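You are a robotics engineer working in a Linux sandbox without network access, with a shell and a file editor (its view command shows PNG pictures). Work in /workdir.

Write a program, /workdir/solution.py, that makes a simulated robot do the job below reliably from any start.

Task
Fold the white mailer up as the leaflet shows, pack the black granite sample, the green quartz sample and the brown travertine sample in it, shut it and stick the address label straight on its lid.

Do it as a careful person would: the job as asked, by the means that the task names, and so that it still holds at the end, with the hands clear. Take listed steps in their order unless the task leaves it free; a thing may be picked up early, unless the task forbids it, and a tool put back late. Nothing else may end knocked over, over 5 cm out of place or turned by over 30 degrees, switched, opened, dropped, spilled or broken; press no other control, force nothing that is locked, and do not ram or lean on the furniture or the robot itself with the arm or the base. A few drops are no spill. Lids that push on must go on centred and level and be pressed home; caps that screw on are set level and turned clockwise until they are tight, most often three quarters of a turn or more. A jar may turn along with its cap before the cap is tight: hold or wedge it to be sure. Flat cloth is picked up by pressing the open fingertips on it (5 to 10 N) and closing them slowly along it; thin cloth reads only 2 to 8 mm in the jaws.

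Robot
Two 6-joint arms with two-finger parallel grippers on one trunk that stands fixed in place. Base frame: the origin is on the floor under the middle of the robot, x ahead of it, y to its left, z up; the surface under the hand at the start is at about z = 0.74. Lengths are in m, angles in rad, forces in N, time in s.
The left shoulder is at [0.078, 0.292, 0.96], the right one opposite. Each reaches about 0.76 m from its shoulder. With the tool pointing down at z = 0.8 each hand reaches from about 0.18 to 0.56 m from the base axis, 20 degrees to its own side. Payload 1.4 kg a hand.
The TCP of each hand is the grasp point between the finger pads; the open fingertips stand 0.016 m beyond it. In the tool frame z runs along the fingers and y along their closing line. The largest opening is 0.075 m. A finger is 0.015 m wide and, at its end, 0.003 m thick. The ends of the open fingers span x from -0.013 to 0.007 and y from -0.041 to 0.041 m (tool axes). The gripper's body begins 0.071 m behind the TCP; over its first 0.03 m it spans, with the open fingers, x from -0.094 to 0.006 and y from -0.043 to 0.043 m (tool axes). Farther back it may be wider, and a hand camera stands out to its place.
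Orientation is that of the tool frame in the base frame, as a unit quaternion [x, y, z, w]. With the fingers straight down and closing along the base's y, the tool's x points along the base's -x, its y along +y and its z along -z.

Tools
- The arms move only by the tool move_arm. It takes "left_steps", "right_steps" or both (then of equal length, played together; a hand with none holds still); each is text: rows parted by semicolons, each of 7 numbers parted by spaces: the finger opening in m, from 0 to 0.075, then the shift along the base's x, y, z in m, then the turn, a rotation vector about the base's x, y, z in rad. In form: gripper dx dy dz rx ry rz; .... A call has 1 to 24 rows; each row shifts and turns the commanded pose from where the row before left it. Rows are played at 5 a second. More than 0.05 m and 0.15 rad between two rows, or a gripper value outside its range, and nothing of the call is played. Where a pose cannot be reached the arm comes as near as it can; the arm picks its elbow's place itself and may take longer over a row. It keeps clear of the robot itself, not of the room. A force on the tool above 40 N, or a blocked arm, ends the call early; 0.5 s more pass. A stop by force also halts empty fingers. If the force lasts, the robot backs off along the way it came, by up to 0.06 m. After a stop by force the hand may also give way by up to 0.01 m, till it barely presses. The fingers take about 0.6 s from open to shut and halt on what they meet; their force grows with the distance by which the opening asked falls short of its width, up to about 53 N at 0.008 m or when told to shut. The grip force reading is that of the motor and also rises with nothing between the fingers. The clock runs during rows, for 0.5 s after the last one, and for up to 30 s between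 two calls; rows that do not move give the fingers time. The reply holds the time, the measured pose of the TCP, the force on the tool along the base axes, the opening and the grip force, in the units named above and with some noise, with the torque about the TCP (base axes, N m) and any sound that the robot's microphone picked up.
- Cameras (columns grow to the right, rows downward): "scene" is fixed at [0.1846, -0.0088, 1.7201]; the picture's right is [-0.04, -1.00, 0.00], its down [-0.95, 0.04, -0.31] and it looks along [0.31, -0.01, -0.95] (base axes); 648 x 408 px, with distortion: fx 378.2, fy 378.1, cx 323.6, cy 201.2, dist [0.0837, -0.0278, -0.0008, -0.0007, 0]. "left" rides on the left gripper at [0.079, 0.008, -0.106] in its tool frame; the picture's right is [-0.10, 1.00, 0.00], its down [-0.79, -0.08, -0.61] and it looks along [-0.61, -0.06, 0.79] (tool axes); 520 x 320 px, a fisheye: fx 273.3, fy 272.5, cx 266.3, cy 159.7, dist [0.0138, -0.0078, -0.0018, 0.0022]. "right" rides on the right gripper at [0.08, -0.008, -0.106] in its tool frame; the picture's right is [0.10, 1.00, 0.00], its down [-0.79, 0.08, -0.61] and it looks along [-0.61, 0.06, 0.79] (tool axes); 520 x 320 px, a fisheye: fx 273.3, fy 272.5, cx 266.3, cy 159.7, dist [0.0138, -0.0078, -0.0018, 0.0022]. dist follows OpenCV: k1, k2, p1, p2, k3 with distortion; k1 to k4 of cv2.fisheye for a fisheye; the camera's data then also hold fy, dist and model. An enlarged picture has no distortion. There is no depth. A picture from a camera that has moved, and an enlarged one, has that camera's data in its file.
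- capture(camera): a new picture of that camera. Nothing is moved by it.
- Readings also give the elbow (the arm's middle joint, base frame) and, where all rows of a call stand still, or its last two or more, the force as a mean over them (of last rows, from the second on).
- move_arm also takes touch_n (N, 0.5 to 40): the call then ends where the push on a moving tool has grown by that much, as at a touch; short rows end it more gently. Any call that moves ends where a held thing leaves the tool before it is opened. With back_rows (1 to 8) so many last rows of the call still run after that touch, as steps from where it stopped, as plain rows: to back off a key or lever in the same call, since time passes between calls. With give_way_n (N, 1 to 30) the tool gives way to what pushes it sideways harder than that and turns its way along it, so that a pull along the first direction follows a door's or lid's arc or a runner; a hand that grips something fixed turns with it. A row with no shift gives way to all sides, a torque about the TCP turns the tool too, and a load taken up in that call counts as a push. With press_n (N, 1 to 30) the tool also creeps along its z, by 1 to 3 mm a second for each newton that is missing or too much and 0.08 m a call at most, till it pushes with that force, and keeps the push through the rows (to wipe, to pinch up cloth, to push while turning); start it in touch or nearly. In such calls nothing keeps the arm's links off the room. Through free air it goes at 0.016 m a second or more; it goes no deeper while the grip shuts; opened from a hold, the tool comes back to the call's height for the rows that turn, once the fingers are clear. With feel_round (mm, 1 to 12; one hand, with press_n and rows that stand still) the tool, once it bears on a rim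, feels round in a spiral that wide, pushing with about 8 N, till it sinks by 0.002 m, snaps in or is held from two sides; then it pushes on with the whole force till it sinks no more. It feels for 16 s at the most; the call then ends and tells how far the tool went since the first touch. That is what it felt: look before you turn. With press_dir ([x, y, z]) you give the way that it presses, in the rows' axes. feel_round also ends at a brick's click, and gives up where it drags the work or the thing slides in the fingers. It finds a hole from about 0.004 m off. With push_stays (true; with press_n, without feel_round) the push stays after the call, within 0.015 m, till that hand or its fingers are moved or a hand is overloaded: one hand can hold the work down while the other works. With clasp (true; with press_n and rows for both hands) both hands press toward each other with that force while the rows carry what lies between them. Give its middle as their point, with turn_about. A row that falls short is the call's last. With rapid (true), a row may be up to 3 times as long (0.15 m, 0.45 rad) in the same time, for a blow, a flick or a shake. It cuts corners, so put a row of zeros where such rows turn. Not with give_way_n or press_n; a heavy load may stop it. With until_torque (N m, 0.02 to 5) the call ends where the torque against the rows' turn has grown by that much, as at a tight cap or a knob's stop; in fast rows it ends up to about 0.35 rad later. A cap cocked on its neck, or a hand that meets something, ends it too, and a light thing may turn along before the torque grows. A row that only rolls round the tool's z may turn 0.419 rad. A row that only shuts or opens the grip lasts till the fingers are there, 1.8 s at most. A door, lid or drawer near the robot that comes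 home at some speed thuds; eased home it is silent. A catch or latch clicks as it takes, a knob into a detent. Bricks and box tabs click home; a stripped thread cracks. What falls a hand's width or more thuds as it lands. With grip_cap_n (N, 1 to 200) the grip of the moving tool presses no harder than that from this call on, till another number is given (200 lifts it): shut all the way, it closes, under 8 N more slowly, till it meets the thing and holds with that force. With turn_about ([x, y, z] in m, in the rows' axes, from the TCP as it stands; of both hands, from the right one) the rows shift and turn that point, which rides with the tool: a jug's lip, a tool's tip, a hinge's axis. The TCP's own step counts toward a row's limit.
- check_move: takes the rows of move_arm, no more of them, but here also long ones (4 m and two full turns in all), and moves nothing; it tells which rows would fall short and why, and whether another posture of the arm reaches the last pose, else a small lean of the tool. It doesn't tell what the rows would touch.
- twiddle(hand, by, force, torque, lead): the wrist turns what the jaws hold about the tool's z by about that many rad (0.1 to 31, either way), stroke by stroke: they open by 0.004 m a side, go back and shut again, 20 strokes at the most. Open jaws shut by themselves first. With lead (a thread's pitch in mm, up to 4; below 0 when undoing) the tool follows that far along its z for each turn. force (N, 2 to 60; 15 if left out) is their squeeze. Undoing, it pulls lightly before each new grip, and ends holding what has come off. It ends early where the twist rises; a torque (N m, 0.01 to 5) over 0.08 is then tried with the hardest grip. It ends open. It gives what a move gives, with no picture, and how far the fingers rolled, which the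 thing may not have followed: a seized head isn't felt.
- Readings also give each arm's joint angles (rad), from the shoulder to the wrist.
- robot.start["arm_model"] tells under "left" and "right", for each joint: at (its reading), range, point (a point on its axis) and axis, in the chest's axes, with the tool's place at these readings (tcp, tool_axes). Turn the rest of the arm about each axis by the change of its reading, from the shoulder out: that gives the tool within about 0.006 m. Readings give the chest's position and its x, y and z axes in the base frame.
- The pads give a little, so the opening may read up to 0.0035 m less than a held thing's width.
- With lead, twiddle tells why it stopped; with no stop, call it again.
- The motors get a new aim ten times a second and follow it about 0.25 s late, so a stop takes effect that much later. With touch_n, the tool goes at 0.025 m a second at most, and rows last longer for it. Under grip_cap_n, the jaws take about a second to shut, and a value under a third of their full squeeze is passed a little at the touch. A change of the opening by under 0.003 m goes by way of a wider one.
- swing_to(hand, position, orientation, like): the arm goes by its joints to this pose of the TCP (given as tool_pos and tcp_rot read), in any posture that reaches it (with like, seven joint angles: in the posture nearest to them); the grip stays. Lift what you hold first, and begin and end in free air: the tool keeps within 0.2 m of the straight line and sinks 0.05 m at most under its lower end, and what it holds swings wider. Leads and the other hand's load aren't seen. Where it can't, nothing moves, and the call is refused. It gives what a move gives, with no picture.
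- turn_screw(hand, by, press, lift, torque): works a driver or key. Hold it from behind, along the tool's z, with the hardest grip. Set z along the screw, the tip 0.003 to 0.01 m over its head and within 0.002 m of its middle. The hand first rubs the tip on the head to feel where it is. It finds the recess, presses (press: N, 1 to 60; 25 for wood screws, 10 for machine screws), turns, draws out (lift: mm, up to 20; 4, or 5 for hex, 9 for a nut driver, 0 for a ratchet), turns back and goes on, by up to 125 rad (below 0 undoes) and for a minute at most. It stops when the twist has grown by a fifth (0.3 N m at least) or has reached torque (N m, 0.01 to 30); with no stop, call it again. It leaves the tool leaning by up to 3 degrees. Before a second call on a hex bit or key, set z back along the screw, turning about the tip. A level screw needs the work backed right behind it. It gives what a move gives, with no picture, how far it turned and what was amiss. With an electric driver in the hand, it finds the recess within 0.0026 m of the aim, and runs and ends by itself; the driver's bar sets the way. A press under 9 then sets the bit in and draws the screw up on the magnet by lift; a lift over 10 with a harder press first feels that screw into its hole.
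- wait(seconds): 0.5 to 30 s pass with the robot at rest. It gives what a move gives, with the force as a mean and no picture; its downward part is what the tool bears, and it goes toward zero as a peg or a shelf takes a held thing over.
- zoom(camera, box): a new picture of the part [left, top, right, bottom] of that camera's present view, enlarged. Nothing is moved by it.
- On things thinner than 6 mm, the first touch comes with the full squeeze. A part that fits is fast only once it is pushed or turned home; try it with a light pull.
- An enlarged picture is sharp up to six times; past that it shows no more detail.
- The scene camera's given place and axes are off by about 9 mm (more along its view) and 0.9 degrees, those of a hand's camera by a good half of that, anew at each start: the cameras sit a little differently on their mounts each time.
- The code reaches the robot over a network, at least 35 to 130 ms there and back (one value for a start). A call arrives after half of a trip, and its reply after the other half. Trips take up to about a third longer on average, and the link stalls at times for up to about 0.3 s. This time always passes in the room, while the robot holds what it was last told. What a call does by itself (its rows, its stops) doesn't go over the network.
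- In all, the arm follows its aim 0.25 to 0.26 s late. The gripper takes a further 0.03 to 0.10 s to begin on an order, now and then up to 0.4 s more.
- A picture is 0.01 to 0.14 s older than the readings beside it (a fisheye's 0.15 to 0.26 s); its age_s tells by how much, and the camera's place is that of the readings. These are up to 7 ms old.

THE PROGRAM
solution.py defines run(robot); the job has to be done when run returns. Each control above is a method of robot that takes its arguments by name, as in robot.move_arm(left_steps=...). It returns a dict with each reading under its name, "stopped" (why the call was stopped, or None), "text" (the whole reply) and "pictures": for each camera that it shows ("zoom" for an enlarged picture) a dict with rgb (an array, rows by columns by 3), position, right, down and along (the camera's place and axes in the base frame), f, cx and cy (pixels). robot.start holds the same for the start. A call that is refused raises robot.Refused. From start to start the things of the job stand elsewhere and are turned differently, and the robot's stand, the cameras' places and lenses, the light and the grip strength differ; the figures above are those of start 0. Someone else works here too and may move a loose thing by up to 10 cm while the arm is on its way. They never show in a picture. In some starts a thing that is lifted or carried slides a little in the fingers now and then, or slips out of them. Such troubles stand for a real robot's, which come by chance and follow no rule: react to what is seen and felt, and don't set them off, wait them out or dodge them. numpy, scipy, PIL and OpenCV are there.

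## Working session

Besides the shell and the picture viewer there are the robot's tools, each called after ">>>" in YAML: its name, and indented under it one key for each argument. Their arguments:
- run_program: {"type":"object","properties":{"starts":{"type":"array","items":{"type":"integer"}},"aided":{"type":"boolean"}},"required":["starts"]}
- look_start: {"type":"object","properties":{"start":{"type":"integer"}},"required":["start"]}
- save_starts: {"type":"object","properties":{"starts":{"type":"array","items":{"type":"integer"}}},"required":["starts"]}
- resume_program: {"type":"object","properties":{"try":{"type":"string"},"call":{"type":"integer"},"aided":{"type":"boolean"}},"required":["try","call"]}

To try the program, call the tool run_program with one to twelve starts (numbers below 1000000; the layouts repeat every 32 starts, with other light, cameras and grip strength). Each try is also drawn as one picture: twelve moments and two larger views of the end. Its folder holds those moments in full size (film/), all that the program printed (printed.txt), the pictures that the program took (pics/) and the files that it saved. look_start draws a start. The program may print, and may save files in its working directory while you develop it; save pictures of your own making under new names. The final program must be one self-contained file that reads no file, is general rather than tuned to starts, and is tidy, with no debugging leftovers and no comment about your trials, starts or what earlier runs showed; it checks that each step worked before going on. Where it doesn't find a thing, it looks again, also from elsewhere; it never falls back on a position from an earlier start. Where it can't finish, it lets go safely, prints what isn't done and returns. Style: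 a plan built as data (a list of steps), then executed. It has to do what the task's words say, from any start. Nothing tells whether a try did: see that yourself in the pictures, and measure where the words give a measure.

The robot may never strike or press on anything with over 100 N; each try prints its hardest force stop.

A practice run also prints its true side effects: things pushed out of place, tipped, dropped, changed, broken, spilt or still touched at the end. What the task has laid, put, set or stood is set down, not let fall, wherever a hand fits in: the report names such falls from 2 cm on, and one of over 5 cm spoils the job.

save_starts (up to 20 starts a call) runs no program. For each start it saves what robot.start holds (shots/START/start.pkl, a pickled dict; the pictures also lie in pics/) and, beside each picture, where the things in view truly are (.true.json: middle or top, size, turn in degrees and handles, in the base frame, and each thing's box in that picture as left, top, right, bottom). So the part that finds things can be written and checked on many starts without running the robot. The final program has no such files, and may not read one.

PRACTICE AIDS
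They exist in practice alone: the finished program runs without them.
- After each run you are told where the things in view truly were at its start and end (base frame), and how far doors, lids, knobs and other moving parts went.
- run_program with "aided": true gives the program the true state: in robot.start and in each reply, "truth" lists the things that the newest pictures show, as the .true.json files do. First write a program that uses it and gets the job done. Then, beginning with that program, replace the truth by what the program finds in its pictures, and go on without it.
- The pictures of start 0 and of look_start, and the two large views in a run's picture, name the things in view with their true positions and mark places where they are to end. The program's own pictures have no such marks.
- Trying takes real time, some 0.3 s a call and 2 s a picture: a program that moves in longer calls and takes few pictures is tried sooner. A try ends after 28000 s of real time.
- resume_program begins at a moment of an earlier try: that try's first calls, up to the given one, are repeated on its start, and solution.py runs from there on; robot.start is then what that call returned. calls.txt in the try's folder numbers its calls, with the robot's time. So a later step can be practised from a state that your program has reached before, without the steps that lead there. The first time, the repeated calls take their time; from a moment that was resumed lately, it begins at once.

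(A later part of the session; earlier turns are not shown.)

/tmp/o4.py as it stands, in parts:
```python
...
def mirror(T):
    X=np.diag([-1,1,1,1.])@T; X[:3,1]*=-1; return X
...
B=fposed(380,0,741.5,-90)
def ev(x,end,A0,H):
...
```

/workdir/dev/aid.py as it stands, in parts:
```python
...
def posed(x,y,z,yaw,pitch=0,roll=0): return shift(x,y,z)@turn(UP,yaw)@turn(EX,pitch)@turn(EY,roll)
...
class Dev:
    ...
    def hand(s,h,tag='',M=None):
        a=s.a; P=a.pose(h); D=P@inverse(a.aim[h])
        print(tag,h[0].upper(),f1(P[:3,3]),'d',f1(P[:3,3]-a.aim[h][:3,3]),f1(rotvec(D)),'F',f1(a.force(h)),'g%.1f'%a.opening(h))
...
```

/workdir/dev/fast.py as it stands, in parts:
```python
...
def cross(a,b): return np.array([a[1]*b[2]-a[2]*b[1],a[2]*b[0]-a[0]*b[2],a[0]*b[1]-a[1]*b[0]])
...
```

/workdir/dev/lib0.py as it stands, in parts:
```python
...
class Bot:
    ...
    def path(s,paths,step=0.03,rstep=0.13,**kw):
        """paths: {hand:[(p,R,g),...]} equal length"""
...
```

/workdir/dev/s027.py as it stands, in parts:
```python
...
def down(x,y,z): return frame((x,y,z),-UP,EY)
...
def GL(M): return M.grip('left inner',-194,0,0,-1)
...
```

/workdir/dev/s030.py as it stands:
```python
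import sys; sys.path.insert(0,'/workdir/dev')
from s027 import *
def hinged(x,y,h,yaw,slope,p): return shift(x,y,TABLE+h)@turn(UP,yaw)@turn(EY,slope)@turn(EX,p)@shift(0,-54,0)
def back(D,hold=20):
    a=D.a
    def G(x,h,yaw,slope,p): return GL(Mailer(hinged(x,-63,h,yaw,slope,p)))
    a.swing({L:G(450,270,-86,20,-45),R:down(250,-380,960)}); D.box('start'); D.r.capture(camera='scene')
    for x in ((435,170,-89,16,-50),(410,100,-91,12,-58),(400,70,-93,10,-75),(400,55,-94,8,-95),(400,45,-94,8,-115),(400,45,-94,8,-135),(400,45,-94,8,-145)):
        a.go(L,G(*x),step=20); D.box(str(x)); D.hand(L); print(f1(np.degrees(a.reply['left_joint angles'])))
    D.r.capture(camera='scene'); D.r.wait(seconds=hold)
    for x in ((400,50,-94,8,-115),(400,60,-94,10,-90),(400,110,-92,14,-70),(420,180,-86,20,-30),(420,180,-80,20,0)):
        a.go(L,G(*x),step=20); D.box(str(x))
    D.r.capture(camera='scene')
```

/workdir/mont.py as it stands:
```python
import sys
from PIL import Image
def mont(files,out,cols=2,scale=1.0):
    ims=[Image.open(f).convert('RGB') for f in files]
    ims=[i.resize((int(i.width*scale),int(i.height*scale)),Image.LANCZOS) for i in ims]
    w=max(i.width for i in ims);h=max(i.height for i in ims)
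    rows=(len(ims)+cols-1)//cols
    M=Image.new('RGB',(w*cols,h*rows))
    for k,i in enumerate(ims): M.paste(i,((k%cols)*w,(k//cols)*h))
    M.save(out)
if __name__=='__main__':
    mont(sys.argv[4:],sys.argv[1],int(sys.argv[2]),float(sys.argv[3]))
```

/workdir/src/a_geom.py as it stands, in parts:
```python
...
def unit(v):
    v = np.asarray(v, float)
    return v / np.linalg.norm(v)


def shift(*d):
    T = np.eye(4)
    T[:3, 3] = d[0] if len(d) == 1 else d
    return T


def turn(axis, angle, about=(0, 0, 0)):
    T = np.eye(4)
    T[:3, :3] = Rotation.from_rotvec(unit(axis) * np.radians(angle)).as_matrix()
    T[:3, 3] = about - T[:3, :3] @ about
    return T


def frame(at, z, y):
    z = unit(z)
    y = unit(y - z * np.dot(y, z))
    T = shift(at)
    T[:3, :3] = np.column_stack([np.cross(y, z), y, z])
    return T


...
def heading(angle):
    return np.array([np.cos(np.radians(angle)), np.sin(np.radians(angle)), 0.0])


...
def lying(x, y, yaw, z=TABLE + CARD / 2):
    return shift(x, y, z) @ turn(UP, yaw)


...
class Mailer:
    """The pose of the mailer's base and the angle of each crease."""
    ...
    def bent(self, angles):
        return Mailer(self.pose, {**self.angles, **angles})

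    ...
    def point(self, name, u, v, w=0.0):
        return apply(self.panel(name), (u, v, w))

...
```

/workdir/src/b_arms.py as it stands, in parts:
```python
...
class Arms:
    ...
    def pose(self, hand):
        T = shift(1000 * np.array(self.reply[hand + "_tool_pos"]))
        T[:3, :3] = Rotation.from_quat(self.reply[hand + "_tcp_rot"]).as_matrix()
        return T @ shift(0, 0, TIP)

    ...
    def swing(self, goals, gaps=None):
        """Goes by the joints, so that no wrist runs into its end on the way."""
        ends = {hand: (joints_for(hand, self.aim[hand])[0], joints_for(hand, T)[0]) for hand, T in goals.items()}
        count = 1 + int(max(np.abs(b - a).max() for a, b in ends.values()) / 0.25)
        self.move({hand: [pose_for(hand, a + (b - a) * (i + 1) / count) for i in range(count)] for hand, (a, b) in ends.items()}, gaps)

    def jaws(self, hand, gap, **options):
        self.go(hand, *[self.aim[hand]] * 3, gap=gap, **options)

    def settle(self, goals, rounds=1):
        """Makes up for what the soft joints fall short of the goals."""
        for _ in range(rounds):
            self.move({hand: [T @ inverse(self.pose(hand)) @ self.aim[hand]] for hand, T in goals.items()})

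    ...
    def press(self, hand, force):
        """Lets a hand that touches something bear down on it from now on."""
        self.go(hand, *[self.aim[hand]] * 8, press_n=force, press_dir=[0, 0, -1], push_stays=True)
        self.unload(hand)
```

```bash
cd /workdir && cat > dev/s032.py <<'EOF'
import sys; sys.path.insert(0,'/workdir/dev')
from s030 import *
def tool(h,at,out,fwd,spin):
    z=-unit([np.tan(np.radians(out)),np.tan(np.radians(fwd)),1]); T=frame(at,z,np.cross(z,heading(spin-90)))
    if h==L: T=np.diag([-1,1,1,1.])@T@np.diag([1,-1,1,1.])
    return T
def setdown(D,B):
    a=D.a; G=GL(Mailer(B,{'left outer':8,'left top':9,'left inner':9}))
    a.swing({L:shift(0,0,150)@G}); a.go(L,shift(0,0,10)@G,step=15); a.settle({L:G}); D.box('down'); a.jaws(L,30); a.go(L,a.aim[L]@shift(0,0,-55),step=15); a.go(L,shift(0,0,100)@a.aim[L]); D.box('let go')
def hold(D,h,M,u=35,v=0,out=35,fwd=0,spin=70):
    a=D.a; H=M.pose@tool(h,(u,v,1.5),out,fwd,spin); U=shift(0,0,110)@H
    a.swing({h:U},{h:0}); a.go(h,shift(0,0,20)@H); a.settle({h:shift(0,0,20)@H}); a.go(h,shift(0,0,-30)@a.aim[h],touch_n=7); a.press(h,18); D.hand(h,'hold')
EAR={'front':((35,-25,70),(45,0,70),(40,15,60)),'back':((47,21,3),(45,-20,-45),(38,-35,-60))}
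def ear(D,h,end,peak=140):
    a=D.a; M=D.M(); n='%s %s ear'%(h,end); j=-1 if end=='front' else 1
    def P(ang,w=-5,r=118):
        tip=Mailer(np.eye(4),M.angles).bent({n:ang}).point(n,SIDE[h]*r,j*72,w)*[SIDE[h],1,1]; tip[2]=min(max(tip[2],12),20)
        return M.pose@tool(h,tip,*[np.interp(ang,(0,75,150),c) for c in zip(*EAR[end])])
    S=P(0,-16); a.swing({h:shift(0,0,90)@S},{h:0}); a.go(h,shift(0,0,15)@S); a.settle({h:S}); D.hand(h,'at ear')
    for angs in ((0,20,40),(60,80,100),(120,peak)):
        a.go(h,*[shift((a.aim[h]-S)[:3,3]*0)@off@P(x) for off in [OFF(a,h,S) if angs[0]==0 else off_[0]] for x in angs if off_.__setitem__(0,off) is None],step=12); D.box(n); D.hand(h)
    D.r.wait(seconds=8); off=off_[0]
    a.go(h,*[off@P(x) for x in (115,90,65,50)],step=15); a.go(h,shift(0,0,100)@off@P(45,-12)); D.box('rest')
off_=[None]
def OFF(a,h,S): return shift((a.aim[h]-S)[:3,3])
EOF
cat > solution.py <<'EOF'
import sys; sys.path.insert(0,'/workdir/dev')
from s032 import *
@guarded
def run(D):
    a=D.a; D.T.M=Mailer(posed(363,-49,883,-81,1,37)); a.gap[L]=0
    setdown(D,lying(390,-60,-88)); a.swing({L:down(300,330,950)}); D.r.capture(camera='scene'); a.reply=D.r.wait(seconds=.5)
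    M=D.M(); hold(D,L,M)
    ear(D,R,'front'); ear(D,R,'back'); D.r.capture(camera='scene')
EOF
```

```text
(no output)
```

>>> resume_program:
  try: "031_start12"
  call: 47
  aided: true

```text
start 12: the program ran to its end; ended at 184 s after 24 calls; force stops 0; side effects: sample box is still touched; picture: runs/032_start12/film.png
truly, at the start (base frame, m): white mailer middle [0.388, -0.075, 0.741], turned -77.0 degrees; black granite sample middle [0.343, 0.238, 0.748], turned 100.0 degrees; white mailer inside top [0.392, -0.074, 0.743], turned -77.0 degrees; green quartz sample middle [0.49, 0.26, 0.748], turned -29.0 degrees; brown travertine sample middle [0.6, 0.201, 0.748], turned 55.0 degrees; address label middle [0.621, -0.328, 0.8], turned -96.0 degrees; white mailer front wall middle [0.299, -0.095, 0.741], turned to -0.0 degrees (shut 90.0, open 0.0); white mailer left inner wall middle [0.342, 0.122, 0.741], turned to 0.0 degrees (shut 90.0, open 0.0); white mailer left wall top middle [0.351, 0.083, 0.741], turned to 0.0 degrees (shut 90.0, open 0.0); white mailer right front ear middle [0.323, -0.197, 0.741], turned to -0.0 degrees (shut 90.0, open 0.0); white mailer left front ear middle [0.277, 0.006, 0.741], turned to -0.0 degrees (shut 90.0, open 0.0); white mailer left outer wall middle [0.361, 0.043, 0.741], turned to -0.0 degrees (shut 90.0, open 0.0); white mailer right outer wall middle [0.415, -0.193, 0.741], turned to -0.0 degrees (shut 90.0, open 0.0); white mailer left back ear middle [0.452, 0.047, 0.741], turned to 0.0 degrees (shut 90.0, open 0.0); white mailer back wall middle [0.477, -0.054, 0.741], turned to -0.0 degrees (shut 90.0, open 0.0); white mailer right wall top middle [0.424, -0.233, 0.741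], turned to 0.0 degrees (shut 90.0, open 0.0)
truly, at the end (base frame, m): white mailer middle [0.392, -0.061, 0.741], turned -86.0 degrees; black granite sample middle [0.343, 0.238, 0.748], turned 100.0 degrees; white mailer inside top [0.396, -0.061, 0.743], turned -86.0 degrees; green quartz sample middle [0.49, 0.26, 0.748], turned -29.0 degrees; brown travertine sample middle [0.6, 0.201, 0.748], turned 55.0 degrees; address label middle [0.621, -0.328, 0.8], turned -96.0 degrees; white mailer right lid wing middle [0.515, -0.152, 0.852], turned to 1.2 degrees (shut 90.0, open 0.0); white mailer left outer wall middle [0.383, 0.06, 0.741], turned to 0.0 degrees (shut 90.0, open 0.0); white mailer front wall middle [0.33, -0.066, 0.778], turned to 78.1 degrees (shut 90.0, open 0.0); white mailer back wall middle [0.464, -0.056, 0.774], turned to 60.4 degrees (shut 90.0, open 0.0); white mailer left front ear middle [0.322, 0.038, 0.777], turned to -1.2 degrees (shut 90.0, open 0.0); white mailer left back ear middle [0.456, 0.048, 0.773], turned to -1.4 degrees (shut 90.0, open 0.0); white mailer right back ear middle [0.471, -0.159, 0.773], turned to 0.4 degrees (shut 90.0, open 0.0); white mailer left wall top middle [0.38, 0.1, 0.742], turned to 0.5 degrees (shut 90.0, open 0.0); white mailer lid middle [0.508, -0.052, 0.852], turned to 0.2 degrees (shut 90.0, open 0.0); white mailer right outer wall middle [0.401, -0.182, 0.742], turned to 0.0 degrees (shut 90.0, open 0.0)
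truly, parts that move: white mailer front wall turns from 90 (shut) to 0 (open) degrees: -0 at the start, -0 to 131.8 on the way, 78.1 at the end; white mailer left inner wall turns from 90 (shut) to 0 (open) degrees: 0 at the start, -9.2 to 10.1 on the way, 0.7 at the end; white mailer left wall top turns from 90 (shut) to 0 (open) degrees: 0 at the start, -8.9 to 10.2 on the way, 0.5 at the end; white mailer right front ear turns from 90 (shut) to 0 (open) degrees: -0 at the start, -0 to 8.5 on the way, 1.2 at the end; white mailer left front ear turns from 90 (shut) to 0 (open) degrees: -0 at the start, -1.5 to -0 on the way, -1.2 at the end; white mailer left outer wall turns from 90 (shut) to 0 (open) degrees: -0 at the start, -4.9 to 2.5 on the way, 0 at the end; white mailer right outer wall turns from 90 (shut) to 0 (open) degrees: -0 at the start, -0.6 to 0.1 on the way, 0 at the end; white mailer left back ear turns from 90 (shut) to 0 (open) degrees: 0 at the start, -1.6 to 0 on the way, -1.4 at the end
```

```bash
cd /workdir; R=$(ls -d runs/* | tail -1); cat $R/log.txt; python3 mont.py /tmp/m.png 3 0.8 $(ls $R/pics/*scene.png | tail -3)
```

```text
   down t=138 (387 -58 746) (-89 -0 3) e1 back=60 front=77 LBE=-2 LFE=-1 LI=10 LO=2 LT=10 RI=1
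   let go t=143 (388 -57 742) (-89 0 0) e1 back=60 front=77 LBE=-2 LFE=-1 RI=1
hold L (385 -23 744) d (0 0 0) (-0 -0 0) F (2 7 19) g0.0
at ear R (317 -176 756) d (-0 -1 0) (-0 -0 -0) F (0 -0 2) g0.0
   right front ear t=164 (388 -58 742) (-89 -0 -0) e1 back=60 front=106 LBE=-2 LFE=-1 RFE=8 RI=1 RT=1 RW=1?
 R (346 -171 759) d (-6 -2 -2) (-0 1 -0) F (-4 -1 1) g0.0
   right front ear t=166 (390 -59 742) (-88 0 0) e1 back=60 front=127 LBE=-2 LFE=-1 RFE=1 RI=1? RT=1 RW=1?
 R (354 -140 762) d (-15 -5 1) (-1 3 -0) F (-5 -4 4) g0.0
   right front ear t=168 (390 -59 742) (-88 0 0) e1 back=60 front=128 LBE=-2 LFE=-1 RFE=1 RI=1? RT=1 RW=1?
 R (346 -129 766) d (-13 -18 5) (-4 4 -1) F (0 -20 18) g0.0
   rest t=180 (392 -61 742) (-86 0 -0) e1 back=60 front=78 LBE=-1 LFE=-1 RFE=1 RI=1? RW=1?
TROUBLE time_s: 183.9
time_s: 183.9
left_tool_pos: [0.3886, -0.017, 0.7561]
left_tcp_rot: [0.479, 0.812, -0.319, 0.095]
left_wrist_force: [2.4, 5.4, 20.0]
left_still pressing with: 18
left_torque: [0.05, 0.08, -0.03]
left_opening: 0.0
left_gripper_force: 41.6
left_joint angles: [0.581, 0.901, 0.0, 1.532, 0.449, 0.937, -0.4]
left_elbow: [0.25, 0.176, 1.1241]
right_tool_pos: [0.4703, -0.1808, 0.8611]
right_tcp_rot: [-0.162, 0.908, 0.383, -0.057]
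right_wrist_force: [-0.6, 0.7, 0.3]
right_torque: [-0.01, -0.06, 0.02]
right_opening: 0.0
right_gripper_force: 40.8
right_joint angles: [0.044, 1.131, 0.0, 0.77, 1.517, 0.815, -0.421]
right_elbow: [0.3193, -0.288, 1.0718]
right hand out of reach, approached as far as the arm can: row 16 (row 16: joint 4 at its end (1 is at the shoulder); short by 0.005 m and 0.087 rad)
right joints allow a turn about the tool's z of: [2.443, -1.571]
chest position: [-0.0001, 0.0002, 0.9
   end t=184 (392 -61 742) (-86 -0 0) e1 back=60 front=78 LBE=-1 LFE=-1 RFE=1? RI=1? RW=1
  File "solution.py", line 8, in run
    ear(D,R,'front'); ear(D,R,'back'); D.r.capture(camera='scene')
                      ~~~^^^^^^^^^^^^
  File "/workdir/dev/s032.py", line 19, in ear
    S=P(0,-16); a.swing({h:shift(0,0,90)@S},{h:0}); a.go(h,shift(0,0,15)@S); a.settle({h:S}); D.hand(h,'at ear')
                ~~~~~~~^^^^^^^^^^^^^^^^^^^^^^^^^^^
```

View /workdir/runs/032_start12/film.png

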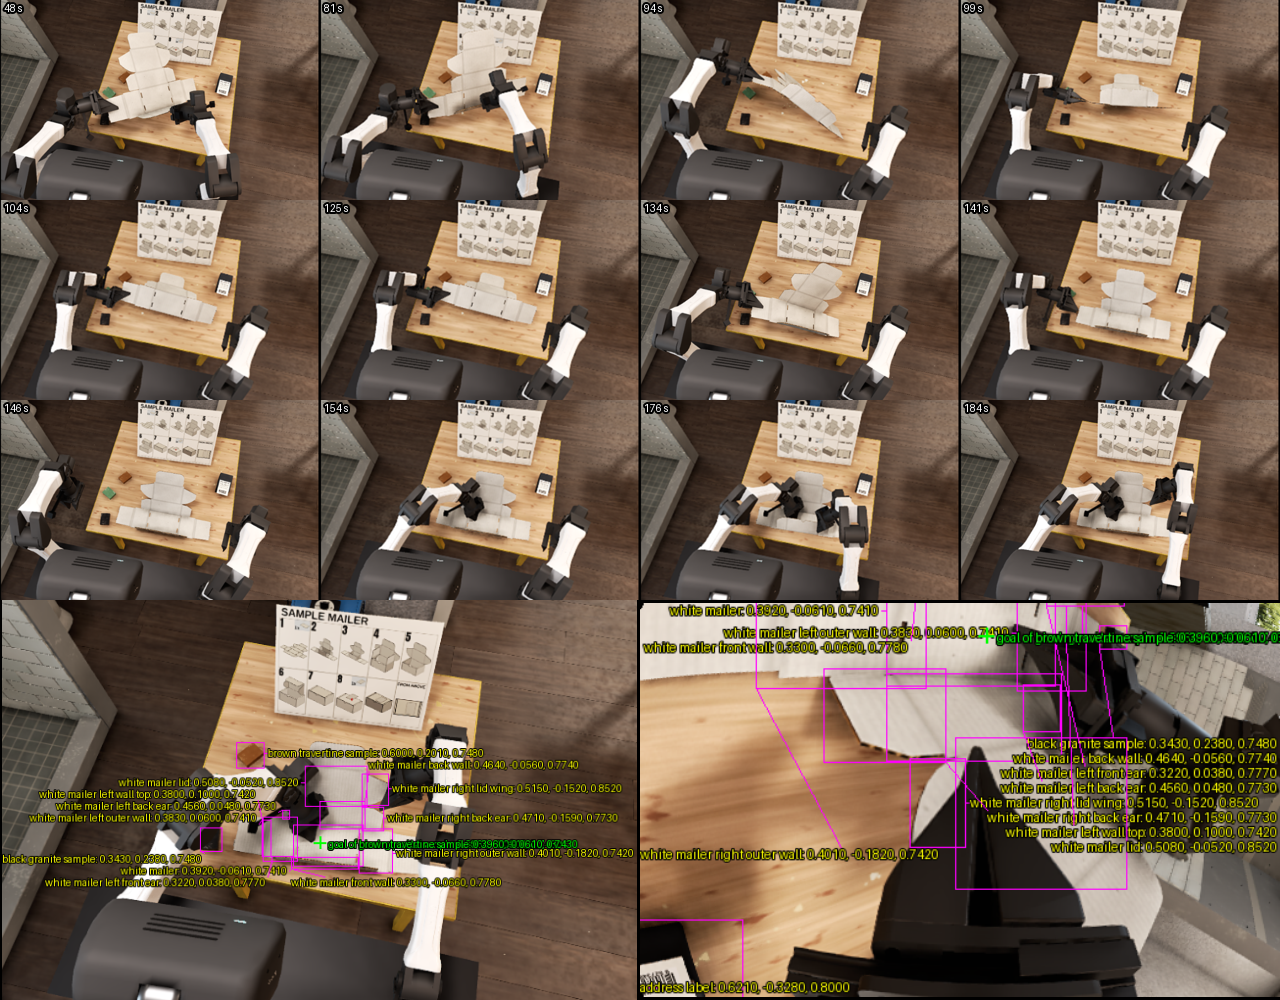

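```bash
cd /workdir && cat > /tmp/t.py <<'EOF'
import sys; sys.path.insert(0,'/tmp')
from o4 import *
H=B@mirror(tool((35,0,1.5),35,0,70))
for end,A0,xs in (('front',{'front':88,'back':62},([30,-10,-60,25,0,-60,25,15,-60],[30,-10,-45,30,0,-45,30,10,-45])),('back',{'front':78,'back':70},([45,0,-15,42,-15,-30,35,-28,-55],[45,0,-30,35,-10,-45,30,-25,-60]))):
  for x in xs:
    W=ev(np.array(x,float),end,A0,H); print(end,x,' '.join('%s=%.0f'%(k,w) for k,w in W.items()))
EOF
python3 /tmp/t.py; cat runs/032_start12/calls.txt | sed -n 48,66p
```

```text
front [30, -10, -60, 25, 0, -60, 25, 15, -60] Rjoint=33 Rfloor=31 Rchest=55 Rbody=5 Rfing=12 Rother=40 Rear=-40 Rftab=16
front [30, -10, -45, 30, 0, -45, 30, 10, -45] Rjoint=35 Rfloor=27 Rchest=41 Rbody=0 Rfing=4 Rother=39 Rear=-49 Rftab=17
back [45, 0, -15, 42, -15, -30, 35, -28, -55] Rjoint=35 Rfloor=23 Rchest=104 Rbody=4 Rfing=12 Rother=47 Rear=-9 Rftab=14
back [45, 0, -30, 35, -10, -45, 30, -25, -60] Rjoint=34 Rfloor=12 Rchest=117 Rbody=5 Rfing=14 Rother=46 Rear=-11 Rftab=13
48 135.1 s move_arm
49 137.7 s move_arm
50 138.5 s move_arm
51 139.9 s move_arm
52 141.4 s move_arm
53 142.8 s move_arm
54 145.5 s move_arm
55 145.6 s capture
56 146.7 s wait
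57 150.5 s move_arm
58 151.7 s move_arm
59 152.6 s move_arm
60 154.3 s move_arm
61 156.5 s move_arm
62 160.2 s move_arm
63 161.4 s move_arm
64 162.3 s move_arm
65 164.3 s move_arm
66 166.5 s move_arm
```

```bash
cd /workdir && python3 - <<'EOF'
s=open('dev/s032.py').read()
s=s[:s.index("EAR={")]+'''EAR={'front':((32,-12,-60),(25,0,-60),(22,18,-60)),'back':((45,0,-20),(38,-12,-40),(30,-25,-60))}
def ear(D,h,end,peak=140,wait=8):
    a=D.a; M=D.M(); n='%s %s ear'%(h,end); j=-1 if end=='front' else 1; w0=M.angles[end]
    def P(ang,w=-5,r=120):
        wall=np.interp(ang,(0,20,60,100),(w0,w0+12,w0+12,w0))
        m=Mailer(np.eye(4),M.angles).bent({n:ang,end:wall}); p0,p1=(m.point(n,SIDE[h]*r,j*x,w)*[SIDE[h],1,1] for x in (57,100))
        tip=p0+(p1-p0)*max((12-p0[2])/(p1[2]-p0[2]),0.2)
        return M.pose@tool(h,tip,*[np.interp(ang,(0,75,150),c) for c in zip(*EAR[end])])
    S=P(0,-16); U=shift(0,0,30)@S@shift(0,0,-70); a.swing({h:U},{h:0}); a.go(h,shift(0,0,10)@S); a.settle({h:S}); D.hand(h,'at ear'); off=shift((a.aim[h]-S)[:3,3])
    for angs in ((0,20),(40,),(60,80),(100,120),(peak,)):
        a.go(h,*[off@P(x) for x in angs],step=12); D.box(n+str(angs)); D.hand(h)
    D.r.wait(seconds=wait)
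    a.go(h,*[off@P(x) for x in (115,90,65,50)],step=15); a.go(h,shift(0,0,30)@off@P(45,-12)@shift(0,0,-70)); D.box('rest')
'''
open('dev/s032.py','w').write(s)
EOF
cat > solution.py <<'EOF'
import sys; sys.path.insert(0,'/workdir/dev')
from s032 import *
@guarded
def run(D):
    a=D.a; D.T.M=Mailer(posed(388,-57,741.5,-89),{'front':77,'back':60}); a.gap[L]=0
    ear(D,R,'front'); ear(D,R,'back'); D.r.capture(camera='scene')
EOF
```

```text
(no output)
```

>>> resume_program:
  try: "032_start12"
  call: 61
  aided: true

```text
start 12: the program ran to its end; ended at 202 s after 23 calls; force stops 0; side effects: sample box is still touched; picture: runs/033_start12/film.png
truly, at the start (base frame, m): white mailer middle [0.388, -0.075, 0.741], turned -77.0 degrees; black granite sample middle [0.343, 0.238, 0.748], turned 100.0 degrees; white mailer inside top [0.392, -0.074, 0.743], turned -77.0 degrees; green quartz sample middle [0.49, 0.26, 0.748], turned -29.0 degrees; brown travertine sample middle [0.6, 0.201, 0.748], turned 55.0 degrees; address label middle [0.621, -0.328, 0.8], turned -96.0 degrees; white mailer front wall middle [0.299, -0.095, 0.741], turned to -0.0 degrees (shut 90.0, open 0.0); white mailer left inner wall middle [0.342, 0.122, 0.741], turned to 0.0 degrees (shut 90.0, open 0.0); white mailer left wall top middle [0.351, 0.083, 0.741], turned to 0.0 degrees (shut 90.0, open 0.0); white mailer right front ear middle [0.323, -0.197, 0.741], turned to -0.0 degrees (shut 90.0, open 0.0); white mailer left front ear middle [0.277, 0.006, 0.741], turned to -0.0 degrees (shut 90.0, open 0.0); white mailer left outer wall middle [0.361, 0.043, 0.741], turned to -0.0 degrees (shut 90.0, open 0.0); white mailer right outer wall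 middle [0.415, -0.193, 0.741], turned to -0.0 degrees (shut 90.0, open 0.0); white mailer left back ear middle [0.452, 0.047, 0.741], turned to 0.0 degrees (shut 90.0, open 0.0); white mailer back wall middle [0.477, -0.054, 0.741], turned to -0.0 degrees (shut 90.0, open 0.0); white mailer right wall top middle [0.424, -0.233, 0.741], turned to 0.0 degrees (shut 90.0, open 0.0)
truly, at the end (base frame, m): white mailer middle [0.388, -0.059, 0.741], turned -89.0 degrees; black granite sample middle [0.343, 0.238, 0.748], turned 100.0 degrees; white mailer inside top [0.392, -0.059, 0.743], turned -89.0 degrees; green quartz sample middle [0.49, 0.26, 0.748], turned -29.0 degrees; brown travertine sample middle [0.6, 0.201, 0.748], turned 55.0 degrees; address label middle [0.621, -0.328, 0.8], turned -96.0 degrees; white mailer left outer wall middle [0.386, 0.062, 0.742], turned to 0.0 degrees (shut 90.0, open 0.0); white mailer back wall middle [0.46, -0.058, 0.775], turned to 61.3 degrees (shut 90.0, open 0.0); white mailer front wall middle [0.323, -0.06, 0.777], turned to 73.9 degrees (shut 90.0, open 0.0); white mailer left back ear middle [0.458, 0.046, 0.773], turned to -1.4 degrees (shut 90.0, open 0.0); white mailer left front ear middle [0.321, 0.044, 0.776], turned to -1.2 degrees (shut 90.0, open 0.0); white mailer right lid wing middle [0.505, -0.157, 0.852], turned to -0.6 degrees (shut 90.0, open 0.0); white mailer left wall top middle [0.385, 0.103, 0.742], turned to 0.5 degrees (shut 90.0, open 0.0); white mailer right back ear middle [0.439, -0.143, 0.784], turned to 78.3 degrees (shut 90.0, open 0.0); white mailer right wall top middle [0.39, -0.221, 0.742], turned to 0.9 degrees (shut 90.0, open 0.0); white mailer right inner wall middle [0.391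, -0.261, 0.743], turned to 0.9 degrees (shut 90.0, open 0.0)
truly, parts that move: white mailer front wall turns from 90 (shut) to 0 (open) degrees: -0 at the start, -0 to 85.1 on the way, 73.9 at the end; white mailer left inner wall turns from 90 (shut) to 0 (open) degrees: 0 at the start, -7.3 to 10.1 on the way, 0.7 at the end; white mailer left wall top turns from 90 (shut) to 0 (open) degrees: 0 at the start, -7 to 10.2 on the way, 0.5 at the end; white mailer right front ear turns from 90 (shut) to 0 (open) degrees: -0 at the start, -0 to 129.5 on the way, 76.1 at the end; white mailer left front ear turns from 90 (shut) to 0 (open) degrees: -0 at the start, -1.3 to -0 on the way, -1.2 at the end; white mailer left outer wall turns from 90 (shut) to 0 (open) degrees: -0 at the start, -3.5 to 2.5 on the way, 0 at the end; white mailer right outer wall turns from 90 (shut) to 0 (open) degrees: -0 at the start, -0 to 0.1 on the way, 0 at the end; white mailer left back ear turns from 90 (shut) to 0 (open) degrees: 0 at the start, -1.5 to 0 on the way, -1.4 at the end
```

```bash
cd /workdir; R=$(ls -d runs/* | tail -1); cat $R/log.txt | cut -c1-200
```

```text
at ear R (317 -178 754) d (-1 -0 1) (0 -0 0) F (0 -0 1) g0.0
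   right front ear(0, 20) t=163 (388 -58 742) (-89 0 0) e1 back=60 front=80 LBE=-2 LFE=-1 RFE=18 RI=1 RT=1
 R (339 -177 754) d (-6 -0 1) (0 1 0) F (-4 -1 1) g0.0
   right front ear(40,) t=164 (388 -58 742) (-89 0 -0) e1 back=60 front=85 LBE=-2 LFE=-1 RFE=32 RI=1 RT=1
 R (351 -172 753) d (-7 -1 -0) (-0 2 1) F (-3 -0 2) g0.0
   right front ear(60, 80) t=165 (388 -58 742) (-89 0 -0) e0 back=60 front=84 LBE=-2 LFE=-1 RFE=75 RI=1 RT=1
 R (369 -152 756) d (-5 -3 -1) (-1 1 0) F (-0 -1 -1) g0.0
   right front ear(100, 120) t=166 (388 -58 742) (-89 0 0) e1 back=60 front=76 LBE=-2 LFE=-1 RFE=112 RI=1? RT=1
 R (371 -124 761) d (1 -2 -0) (-1 -1 0) F (-1 -2 1) g0.0
   right front ear(140,) t=167 (388 -58 742) (-89 0 -0) e1 back=59 front=74 LBE=-2 LFE=-1 RFE=128 RI=1? RT=1
 R (364 -113 758) d (2 -3 -1) (-0 -1 -0) F (-2 -1 1) g0.0
   rest t=179 (388 -58 742) (-89 0 -0) e1 back=59 front=74 LBE=-1 LFE=-1 RFE=76 RI=1 RT=1
at ear R (469 -177 754) d (-0 -1 -0) (-0 0 -0) F (-3 0 0) g0.0
   right back ear(0, 20) t=185 (388 -58 742) (-89 0 -0) e0 back=62 front=74 LBE=-1 LFE=-1 RBE=22 RFE=76? RI=1 RT=1
 R (443 -176 755) d (5 -1 -0) (0 -1 -0) F (4 -1 -2) g0.0
   right back ear(40,) t=186 (388 -59 742) (-89 -0 -0) e1 back=62 front=74 LBE=-1 LFE=-1 RBE=38 RFE=76 RI=1 RT=1
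 R (431 -172 759) d (5 -2 -0) (-0 -1 -0) F (5 -2 -2) g0.0
   right back ear(60, 80) t=187 (388 -59 742) (-89 0 -0) e1 back=62 front=74 LBE=-1 LFE=-1 RBE=76 RFE=76 RI=1 RT=1
 R (414 -151 767) d (1 -2 -2) (-1 -0 -0) F (3 -2 -2) g0.0
   right back ear(100, 120) t=189 (388 -59 742) (-89 0 -0) e1 back=62 front=74 LBE=-1 LFE=-1 RBE=113 RFE=76 RI=1? RT=1
 R (416 -124 770) d (-0 -2 -0) (-0 0 -0) F (2 -1 -1) g0.0
   right back ear(140,) t=190 (388 -59 742) (-89 0 -0) e0 back=62 front=74 LBE=-1 LFE=-1 RBE=133 RFE=76 RI=1? RT=1
 R (422 -111 767) d (-1 -2 0) (0 0 0) F (0 -1 1) g0.0
   rest t=202 (388 -59 742) (-89 0 0) e1 back=61 front=74 LBE=-1 LFE=-1 RBE=78 RFE=76? RI=1 RT=1
```

```bash
cd /workdir
cat > dev/s034.py <<'EOF'
import sys; sys.path.insert(0,'/workdir/dev')
from s032 import *
def mir(T): return np.diag([-1,1,1,1.])@T@np.diag([1,-1,1,1.])
def sided(h,T): return T if h==R else mir(T)
def raise_side(D,h):
    a=D.a; M=D.M(); g=60
    def P(s,hh,lean,skew,yaw,cx=-6):
        return M.pose@sided(h,mir(shift(-237.3+s,0,hh-1.5)@turn(EY,-lean)@turn(UP,-yaw)@turn(EX,skew)@frame((0,0,0),-UP,-EX)@shift(-cx,-g/2,0)))
    a.swing({h:P(-14,110,12,-4,10)},{h:g}); a.go(h,P(-14,15,12,-4,10)); a.settle({h:P(-14,15,12,-4,10)}); o=(a.aim[h]-P(-14,15,12,-4,10))[:3,3]; a.go(h,shift(0,0,-30)@a.aim[h],touch_n=6)
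    z0=(a.pose(h)-P(-14,0,12,-4,10))[2,3]; S=shift(o[0],o[1],z0); print('z0',z0,o)
    a.go(h,*[S@P(*x) for x in [(20,-1,12,-4,10),(23,30,12,-4,10)]],step=6); D.box('lift')
    a.go(h,*[S@P(*x) for x in [(23,30,12,30,10),(23,30,12,30,-10),(23,30,25,0,-10,6),(23,30,45,0,0,6),(35,35,50,0,0,6)]],step=14); D.box('walk')
    def Q(phi,lean,r=118): return M.pose@sided(h,tool(R,(83+r*np.cos(np.radians(phi))+3,0,r*np.sin(np.radians(phi))),lean,0,0)@shift(0,g/2,0))
    for phi,lean in ((30,50),(45,45),(60,40),(75,30),(90,20),(102,10)):
        a.go(h,Q(phi,lean),step=15); D.box('phi %d'%phi)
    D.r.wait(seconds=6); a.go(h,Q(80,25),Q(60,40),Q(45,45),step=15); a.go(h,a.aim[h]@shift(0,0,-60)); D.box('raised')
def roll_side(D,h,v=-5):
    a=D.a; M=D.M()
    def Q(u,hh,lean,fwd,g=75): return M.pose@sided(h,tool(R,(u,v,hh),lean,fwd,0)@shift(0,-g/2,0))
    phi=np.radians(M.angles[h+' outer']); S=Q(83+130*np.cos(phi)+25,130*np.sin(phi)-10,30,-10)
    a.go(h,S@shift(0,0,-70)@shift(0,-30,0),gap=75); a.go(h,S@shift(0,-30,0),S); a.settle({h:S}); off=shift((a.aim[h]-S)[:3,3]); D.box('outside')
    for x in ((125,122,25,-15),(88,132,20,-20),(55,125,20,-25),(33,106,20,-25),(22,80,20,-25),(18,55,10,-25),(16,30,3,-25),(16,14,0,-25)):
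        a.go(h,off@Q(*x),step=12); D.box(str(x)); D.hand(h)
    D.r.capture(camera=h); D.r.capture(camera='scene')
    for g in (55,40,28,18,10,6):
        a.go(h,off@Q(86-g,14,0,-25,g),gap=g,step=8,grip_cap_n=25); D.box('g %d'%g); D.hand(h)
    D.r.capture(camera=h)
    a.go(h,off@Q(60,14,0,-25,40),gap=40); D.box('open'); a.go(h,shift(0,0,100)@a.aim[h]); D.box('done'); D.r.capture(camera=h); D.r.capture(camera='scene')
EOF
cat > solution.py <<'EOF'
import sys; sys.path.insert(0,'/workdir/dev')
from s034 import *
@guarded
def run(D):
    a=D.a; D.T.M=Mailer(posed(388,-59,741.5,-89),{'front':74,'back':61,'right front ear':76,'right back ear':78}); a.gap[L]=0; a.gap[R]=0
    raise_side(D,R); roll_side(D,R)
EOF
```

```text
(no output)
```

>>> resume_program:
  try: "033_start12"
  call: 84
  aided: true

```text
start 12: the program ran to its end; ended at 247 s after 24 calls; force stops 1, the hardest at 47 N; side effects: sample box is still touched; sample box right inner is still touched; picture: runs/034_start12/film.png
truly, at the start (base frame, m): white mailer middle [0.388, -0.075, 0.741], turned -77.0 degrees; black granite sample middle [0.343, 0.238, 0.748], turned 100.0 degrees; white mailer inside top [0.392, -0.074, 0.743], turned -77.0 degrees; green quartz sample middle [0.49, 0.26, 0.748], turned -29.0 degrees; brown travertine sample middle [0.6, 0.201, 0.748], turned 55.0 degrees; address label middle [0.621, -0.328, 0.8], turned -96.0 degrees; white mailer front wall middle [0.299, -0.095, 0.741], turned to -0.0 degrees (shut 90.0, open 0.0); white mailer left inner wall middle [0.342, 0.122, 0.741], turned to 0.0 degrees (shut 90.0, open 0.0); white mailer left wall top middle [0.351, 0.083, 0.741], turned to 0.0 degrees (shut 90.0, open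 0.0); white mailer right front ear middle [0.323, -0.197, 0.741], turned to -0.0 degrees (shut 90.0, open 0.0); white mailer left front ear middle [0.277, 0.006, 0.741], turned to -0.0 degrees (shut 90.0, open 0.0); white mailer left outer wall middle [0.361, 0.043, 0.741], turned to -0.0 degrees (shut 90.0, open 0.0); white mailer right outer wall middle [0.415, -0.193, 0.741], turned to -0.0 degrees (shut 90.0, open 0.0); white mailer left back ear middle [0.452, 0.047, 0.741], turned to 0.0 degrees (shut 90.0, open 0.0); white mailer back wall middle [0.477, -0.054, 0.741], turned to -0.0 degrees (shut 90.0, open 0.0); white mailer right wall top middle [0.424, -0.233, 0.741], turned to 0.0 degrees (shut 90.0, open 0.0)
truly, at the end (base frame, m): white mailer middle [0.388, -0.061, 0.741], turned -89.0 degrees; black granite sample middle [0.343, 0.238, 0.748], turned 100.0 degrees; white mailer inside top [0.392, -0.061, 0.743], turned -89.0 degrees; green quartz sample middle [0.49, 0.26, 0.748], turned -29.0 degrees; brown travertine sample middle [0.6, 0.201, 0.748], turned 55.0 degrees; address label middle [0.621, -0.328, 0.8], turned -96.0 degrees; white mailer right wall top middle [0.39, -0.18, 0.811], turned to 6.9 degrees (shut 90.0, open 0.0); white mailer right inner wall middle [0.391, -0.193, 0.849], turned to 2.5 degrees (shut 90.0, open 0.0); white mailer right front ear middle [0.346, -0.147, 0.783], turned to 77.6 degrees (shut 90.0, open 0.0); white mailer right outer wall middle [0.39, -0.162, 0.775], turned to 62.5 degrees (shut 90.0, open 0.0); white mailer left outer wall middle [0.385, 0.06, 0.742], turned to 0.0 degrees (shut 90.0, open 0.0); white mailer right back ear middle [0.44, -0.145, 0.784], turned to 78.3 degrees (shut 90.0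, open 0.0); white mailer back wall middle [0.46, -0.059, 0.775], turned to 61.2 degrees (shut 90.0, open 0.0); white mailer front wall middle [0.321, -0.063, 0.776], turned to 70.2 degrees (shut 90.0, open 0.0); white mailer left back ear middle [0.457, 0.045, 0.773], turned to -1.4 degrees (shut 90.0, open 0.0); white mailer left front ear middle [0.318, 0.041, 0.775], turned to -1.2 degrees (shut 90.0, open 0.0)
truly, parts that move: white mailer front wall turns from 90 (shut) to 0 (open) degrees: -0 at the start, -0 to 85.1 on the way, 70.2 at the end; white mailer left inner wall turns from 90 (shut) to 0 (open) degrees: 0 at the start, 0 to 0.7 on the way, 0.7 at the end; white mailer left wall top turns from 90 (shut) to 0 (open) degrees: 0 at the start, 0 to 0.6 on the way, 0.5 at the end; white mailer right front ear turns from 90 (shut) to 0 (open) degrees: -0 at the start, -0 to 129.5 on the way, 77.6 at the end; white mailer left front ear turns from 90 (shut) to 0 (open) degrees: -0 at the start, -1.3 to -0 on the way, -1.2 at the end; white mailer left outer wall turns from 90 (shut) to 0 (open) degrees: -0 at the start, -0 to -0 on the way, 0 at the end; white mailer right outer wall turns from 90 (shut) to 0 (open) degrees: -0 at the start, -0 to 92.4 on the way, 62.5 at the end; white mailer left back ear turns from 90 (shut) to 0 (open) degrees: 0 at the start, -1.5 to 0 on the way, -1.4 at the end
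```

```bash
cd /workdir; R=$(ls -d runs/* | tail -1); cat $R/log.txt | cut -c1-200
```

```text
z0 -0.14082384413575255 [-0.1953 -0.0995 -0.937 ]
   lift t=211 (388 -60 742) (-89 0 0) e1 back=61 front=74 LBE=-1 LFE=-1 RBE=78? RFE=76 RI=8 RO=4 RT=8
   walk t=219 (388 -60 742) (-88 0 0) e1 back=61 front=74 LBE=-1 LFE=-1 RBE=78 RFE=76? RI=7 RO=14 RT=8
   phi 30 t=220 (388 -60 742) (-88 0 -0) e1 back=61 front=74 LBE=-1 LFE=-1 RBE=78? RFE=76 RI=8 RO=24 RT=9
   phi 45 t=222 (388 -60 742) (-88 0 -0) e1 back=61 front=74 LBE=-1 LFE=-1 RBE=78? RFE=76 RI=7 RO=39 RT=8
   phi 60 t=223 (388 -60 742) (-88 0 0) e1 back=61 front=74 LBE=-1 LFE=-1 RBE=78? RFE=76 RI=6 RO=54 RT=7
   phi 75 t=224 (388 -60 742) (-88 0 0) e1 back=61 front=72 LBE=-1 LFE=-1 RBE=78 RFE=81 RI=6 RO=69 RT=7
   phi 90 t=225 (388 -60 742) (-88 0 -0) e1 back=61 front=72 LBE=-1 LFE=-1 RBE=86 RFE=87 RI=6 RO=84 RT=6
   phi 102 t=226 (388 -60 742) (-88 0 0) e1 back=61 front=72 LBE=-1 LFE=-1 RBE=94 RFE=96 RI=8 RO=92 RT=10
   raised t=237 (388 -61 742) (-89 0 0) e1 back=61 front=72 LBE=-1 LFE=-1 RBE=78 RFE=76 RI=1 RO=92? RT=1
   outside t=241 (388 -61 742) (-88 0 -0) e1 back=61 front=72 LBE=-1 LFE=-1 RBE=78 RFE=76 RI=1 RO=50 RT=1
   (125, 122, 25, -15) t=242 (388 -61 742) (-88 0 -0) e1 back=61 front=72 LBE=-1 LFE=-1 RBE=78? RFE=76 RI=1 RO=50 RT=1
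 R (387 -219 848) d (1 2 -1) (-0 0 0) F (2 -0 -1) g74.8
   (88, 132, 20, -20) t=243 (388 -61 742) (-88 0 -0) e1 back=61 front=72 LBE=-1 LFE=-1 RBE=78? RFE=76 RI=1 RO=56 RT=1
 R (386 -185 862) d (1 1 -1) (0 -0 0) F (3 -0 -0) g74.8
   (55, 125, 20, -25) t=244 (388 -61 742) (-88 0 -0) e1 back=61 front=71 LBE=-1 LFE=-1 RBE=78 RFE=79 RI=2 RO=65 RT=2
 R (385 -153 855) d (0 -0 -1) (-0 -0 0) F (2 0 1) g74.8
   (33, 106, 20, -25) t=246 (388 -61 742) (-88 0 -0) e1 back=61 front=70 LBE=-1 LFE=-1 RBE=80 RFE=83 RI=1 RO=73 RT=2
 R (384 -131 836) d (0 -1 -1) (-1 -0 0) F (-3 -1 1) g74.8
TROUBLE stopped in row 3 (right hand): the force on the tool passed its limit at 47 N (the readings are from after the stop); the commanded pose is now the measured one
time_s: 246.9
left_tool_pos: [0.3875, -0.0178, 0.7592]
left_tcp_rot: [0.475, 0.812, -0.328, 0.091]
left_wrist_force: [0.4, 1.9, 3.0]
left_torque: [0.03, 0.0, -0.05]
left_opening: 0.0
left_gripper_force: 41.4
left_joint angles: [0.578, 0.899, 0.0, 1.527, 0.461, 0.918, -0.394]
left_elbow: [0.2501, 0.1759, 1.124]
right_tool_pos: [0.3778, -0.1483, 0.8409]
right_tcp_rot: [0.019, 0.97, 0.127, 0.205]
right_wrist_force: [-2.6, -3.6, 5.7]
right_torque: [-0.3, 0.1, 0.07]
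right_opening: 0.0748
right_gripper_force: 0.9
right_joint angles: [0.354, 0.199, 0.0, 2.239, 0.223, 1.485, 0.414]
right_elbow: [0.128, -0.2751, 1.2192]
right joints allow a turn about the tool's z of: [1.571, -2.618]
chest position: [-0.0, 0.0001, 0.9601]
chest axes: [[1.0, 0.0, 0.0001], [0.0, 1.0, 0.0], [-0.0001, 0.0, 1.0]]
stops so far: 1, the hardest at 47 N
stopped in row 3 (right hand): the force on the tool passed its limit
   end t=247 (388 -61 742) (-89 0 0) e1 back=61 front=70 LBE=-1 LFE=-1 RBE=78 RFE=78 RI=2 RO=62 RT=7
  File "solution.py", line 6, in run
    raise_side(D,R); roll_side(D,R)
                     ~~~~~~~~~^^^^^
  File "/workdir/dev/s034.py", line 23, in roll_side
    a.go(h,off@Q(*x),step=12); D.box(str(x)); D.hand(h)
    ~~~~^^^^^^^^^^^^^^^^^^^^^
```

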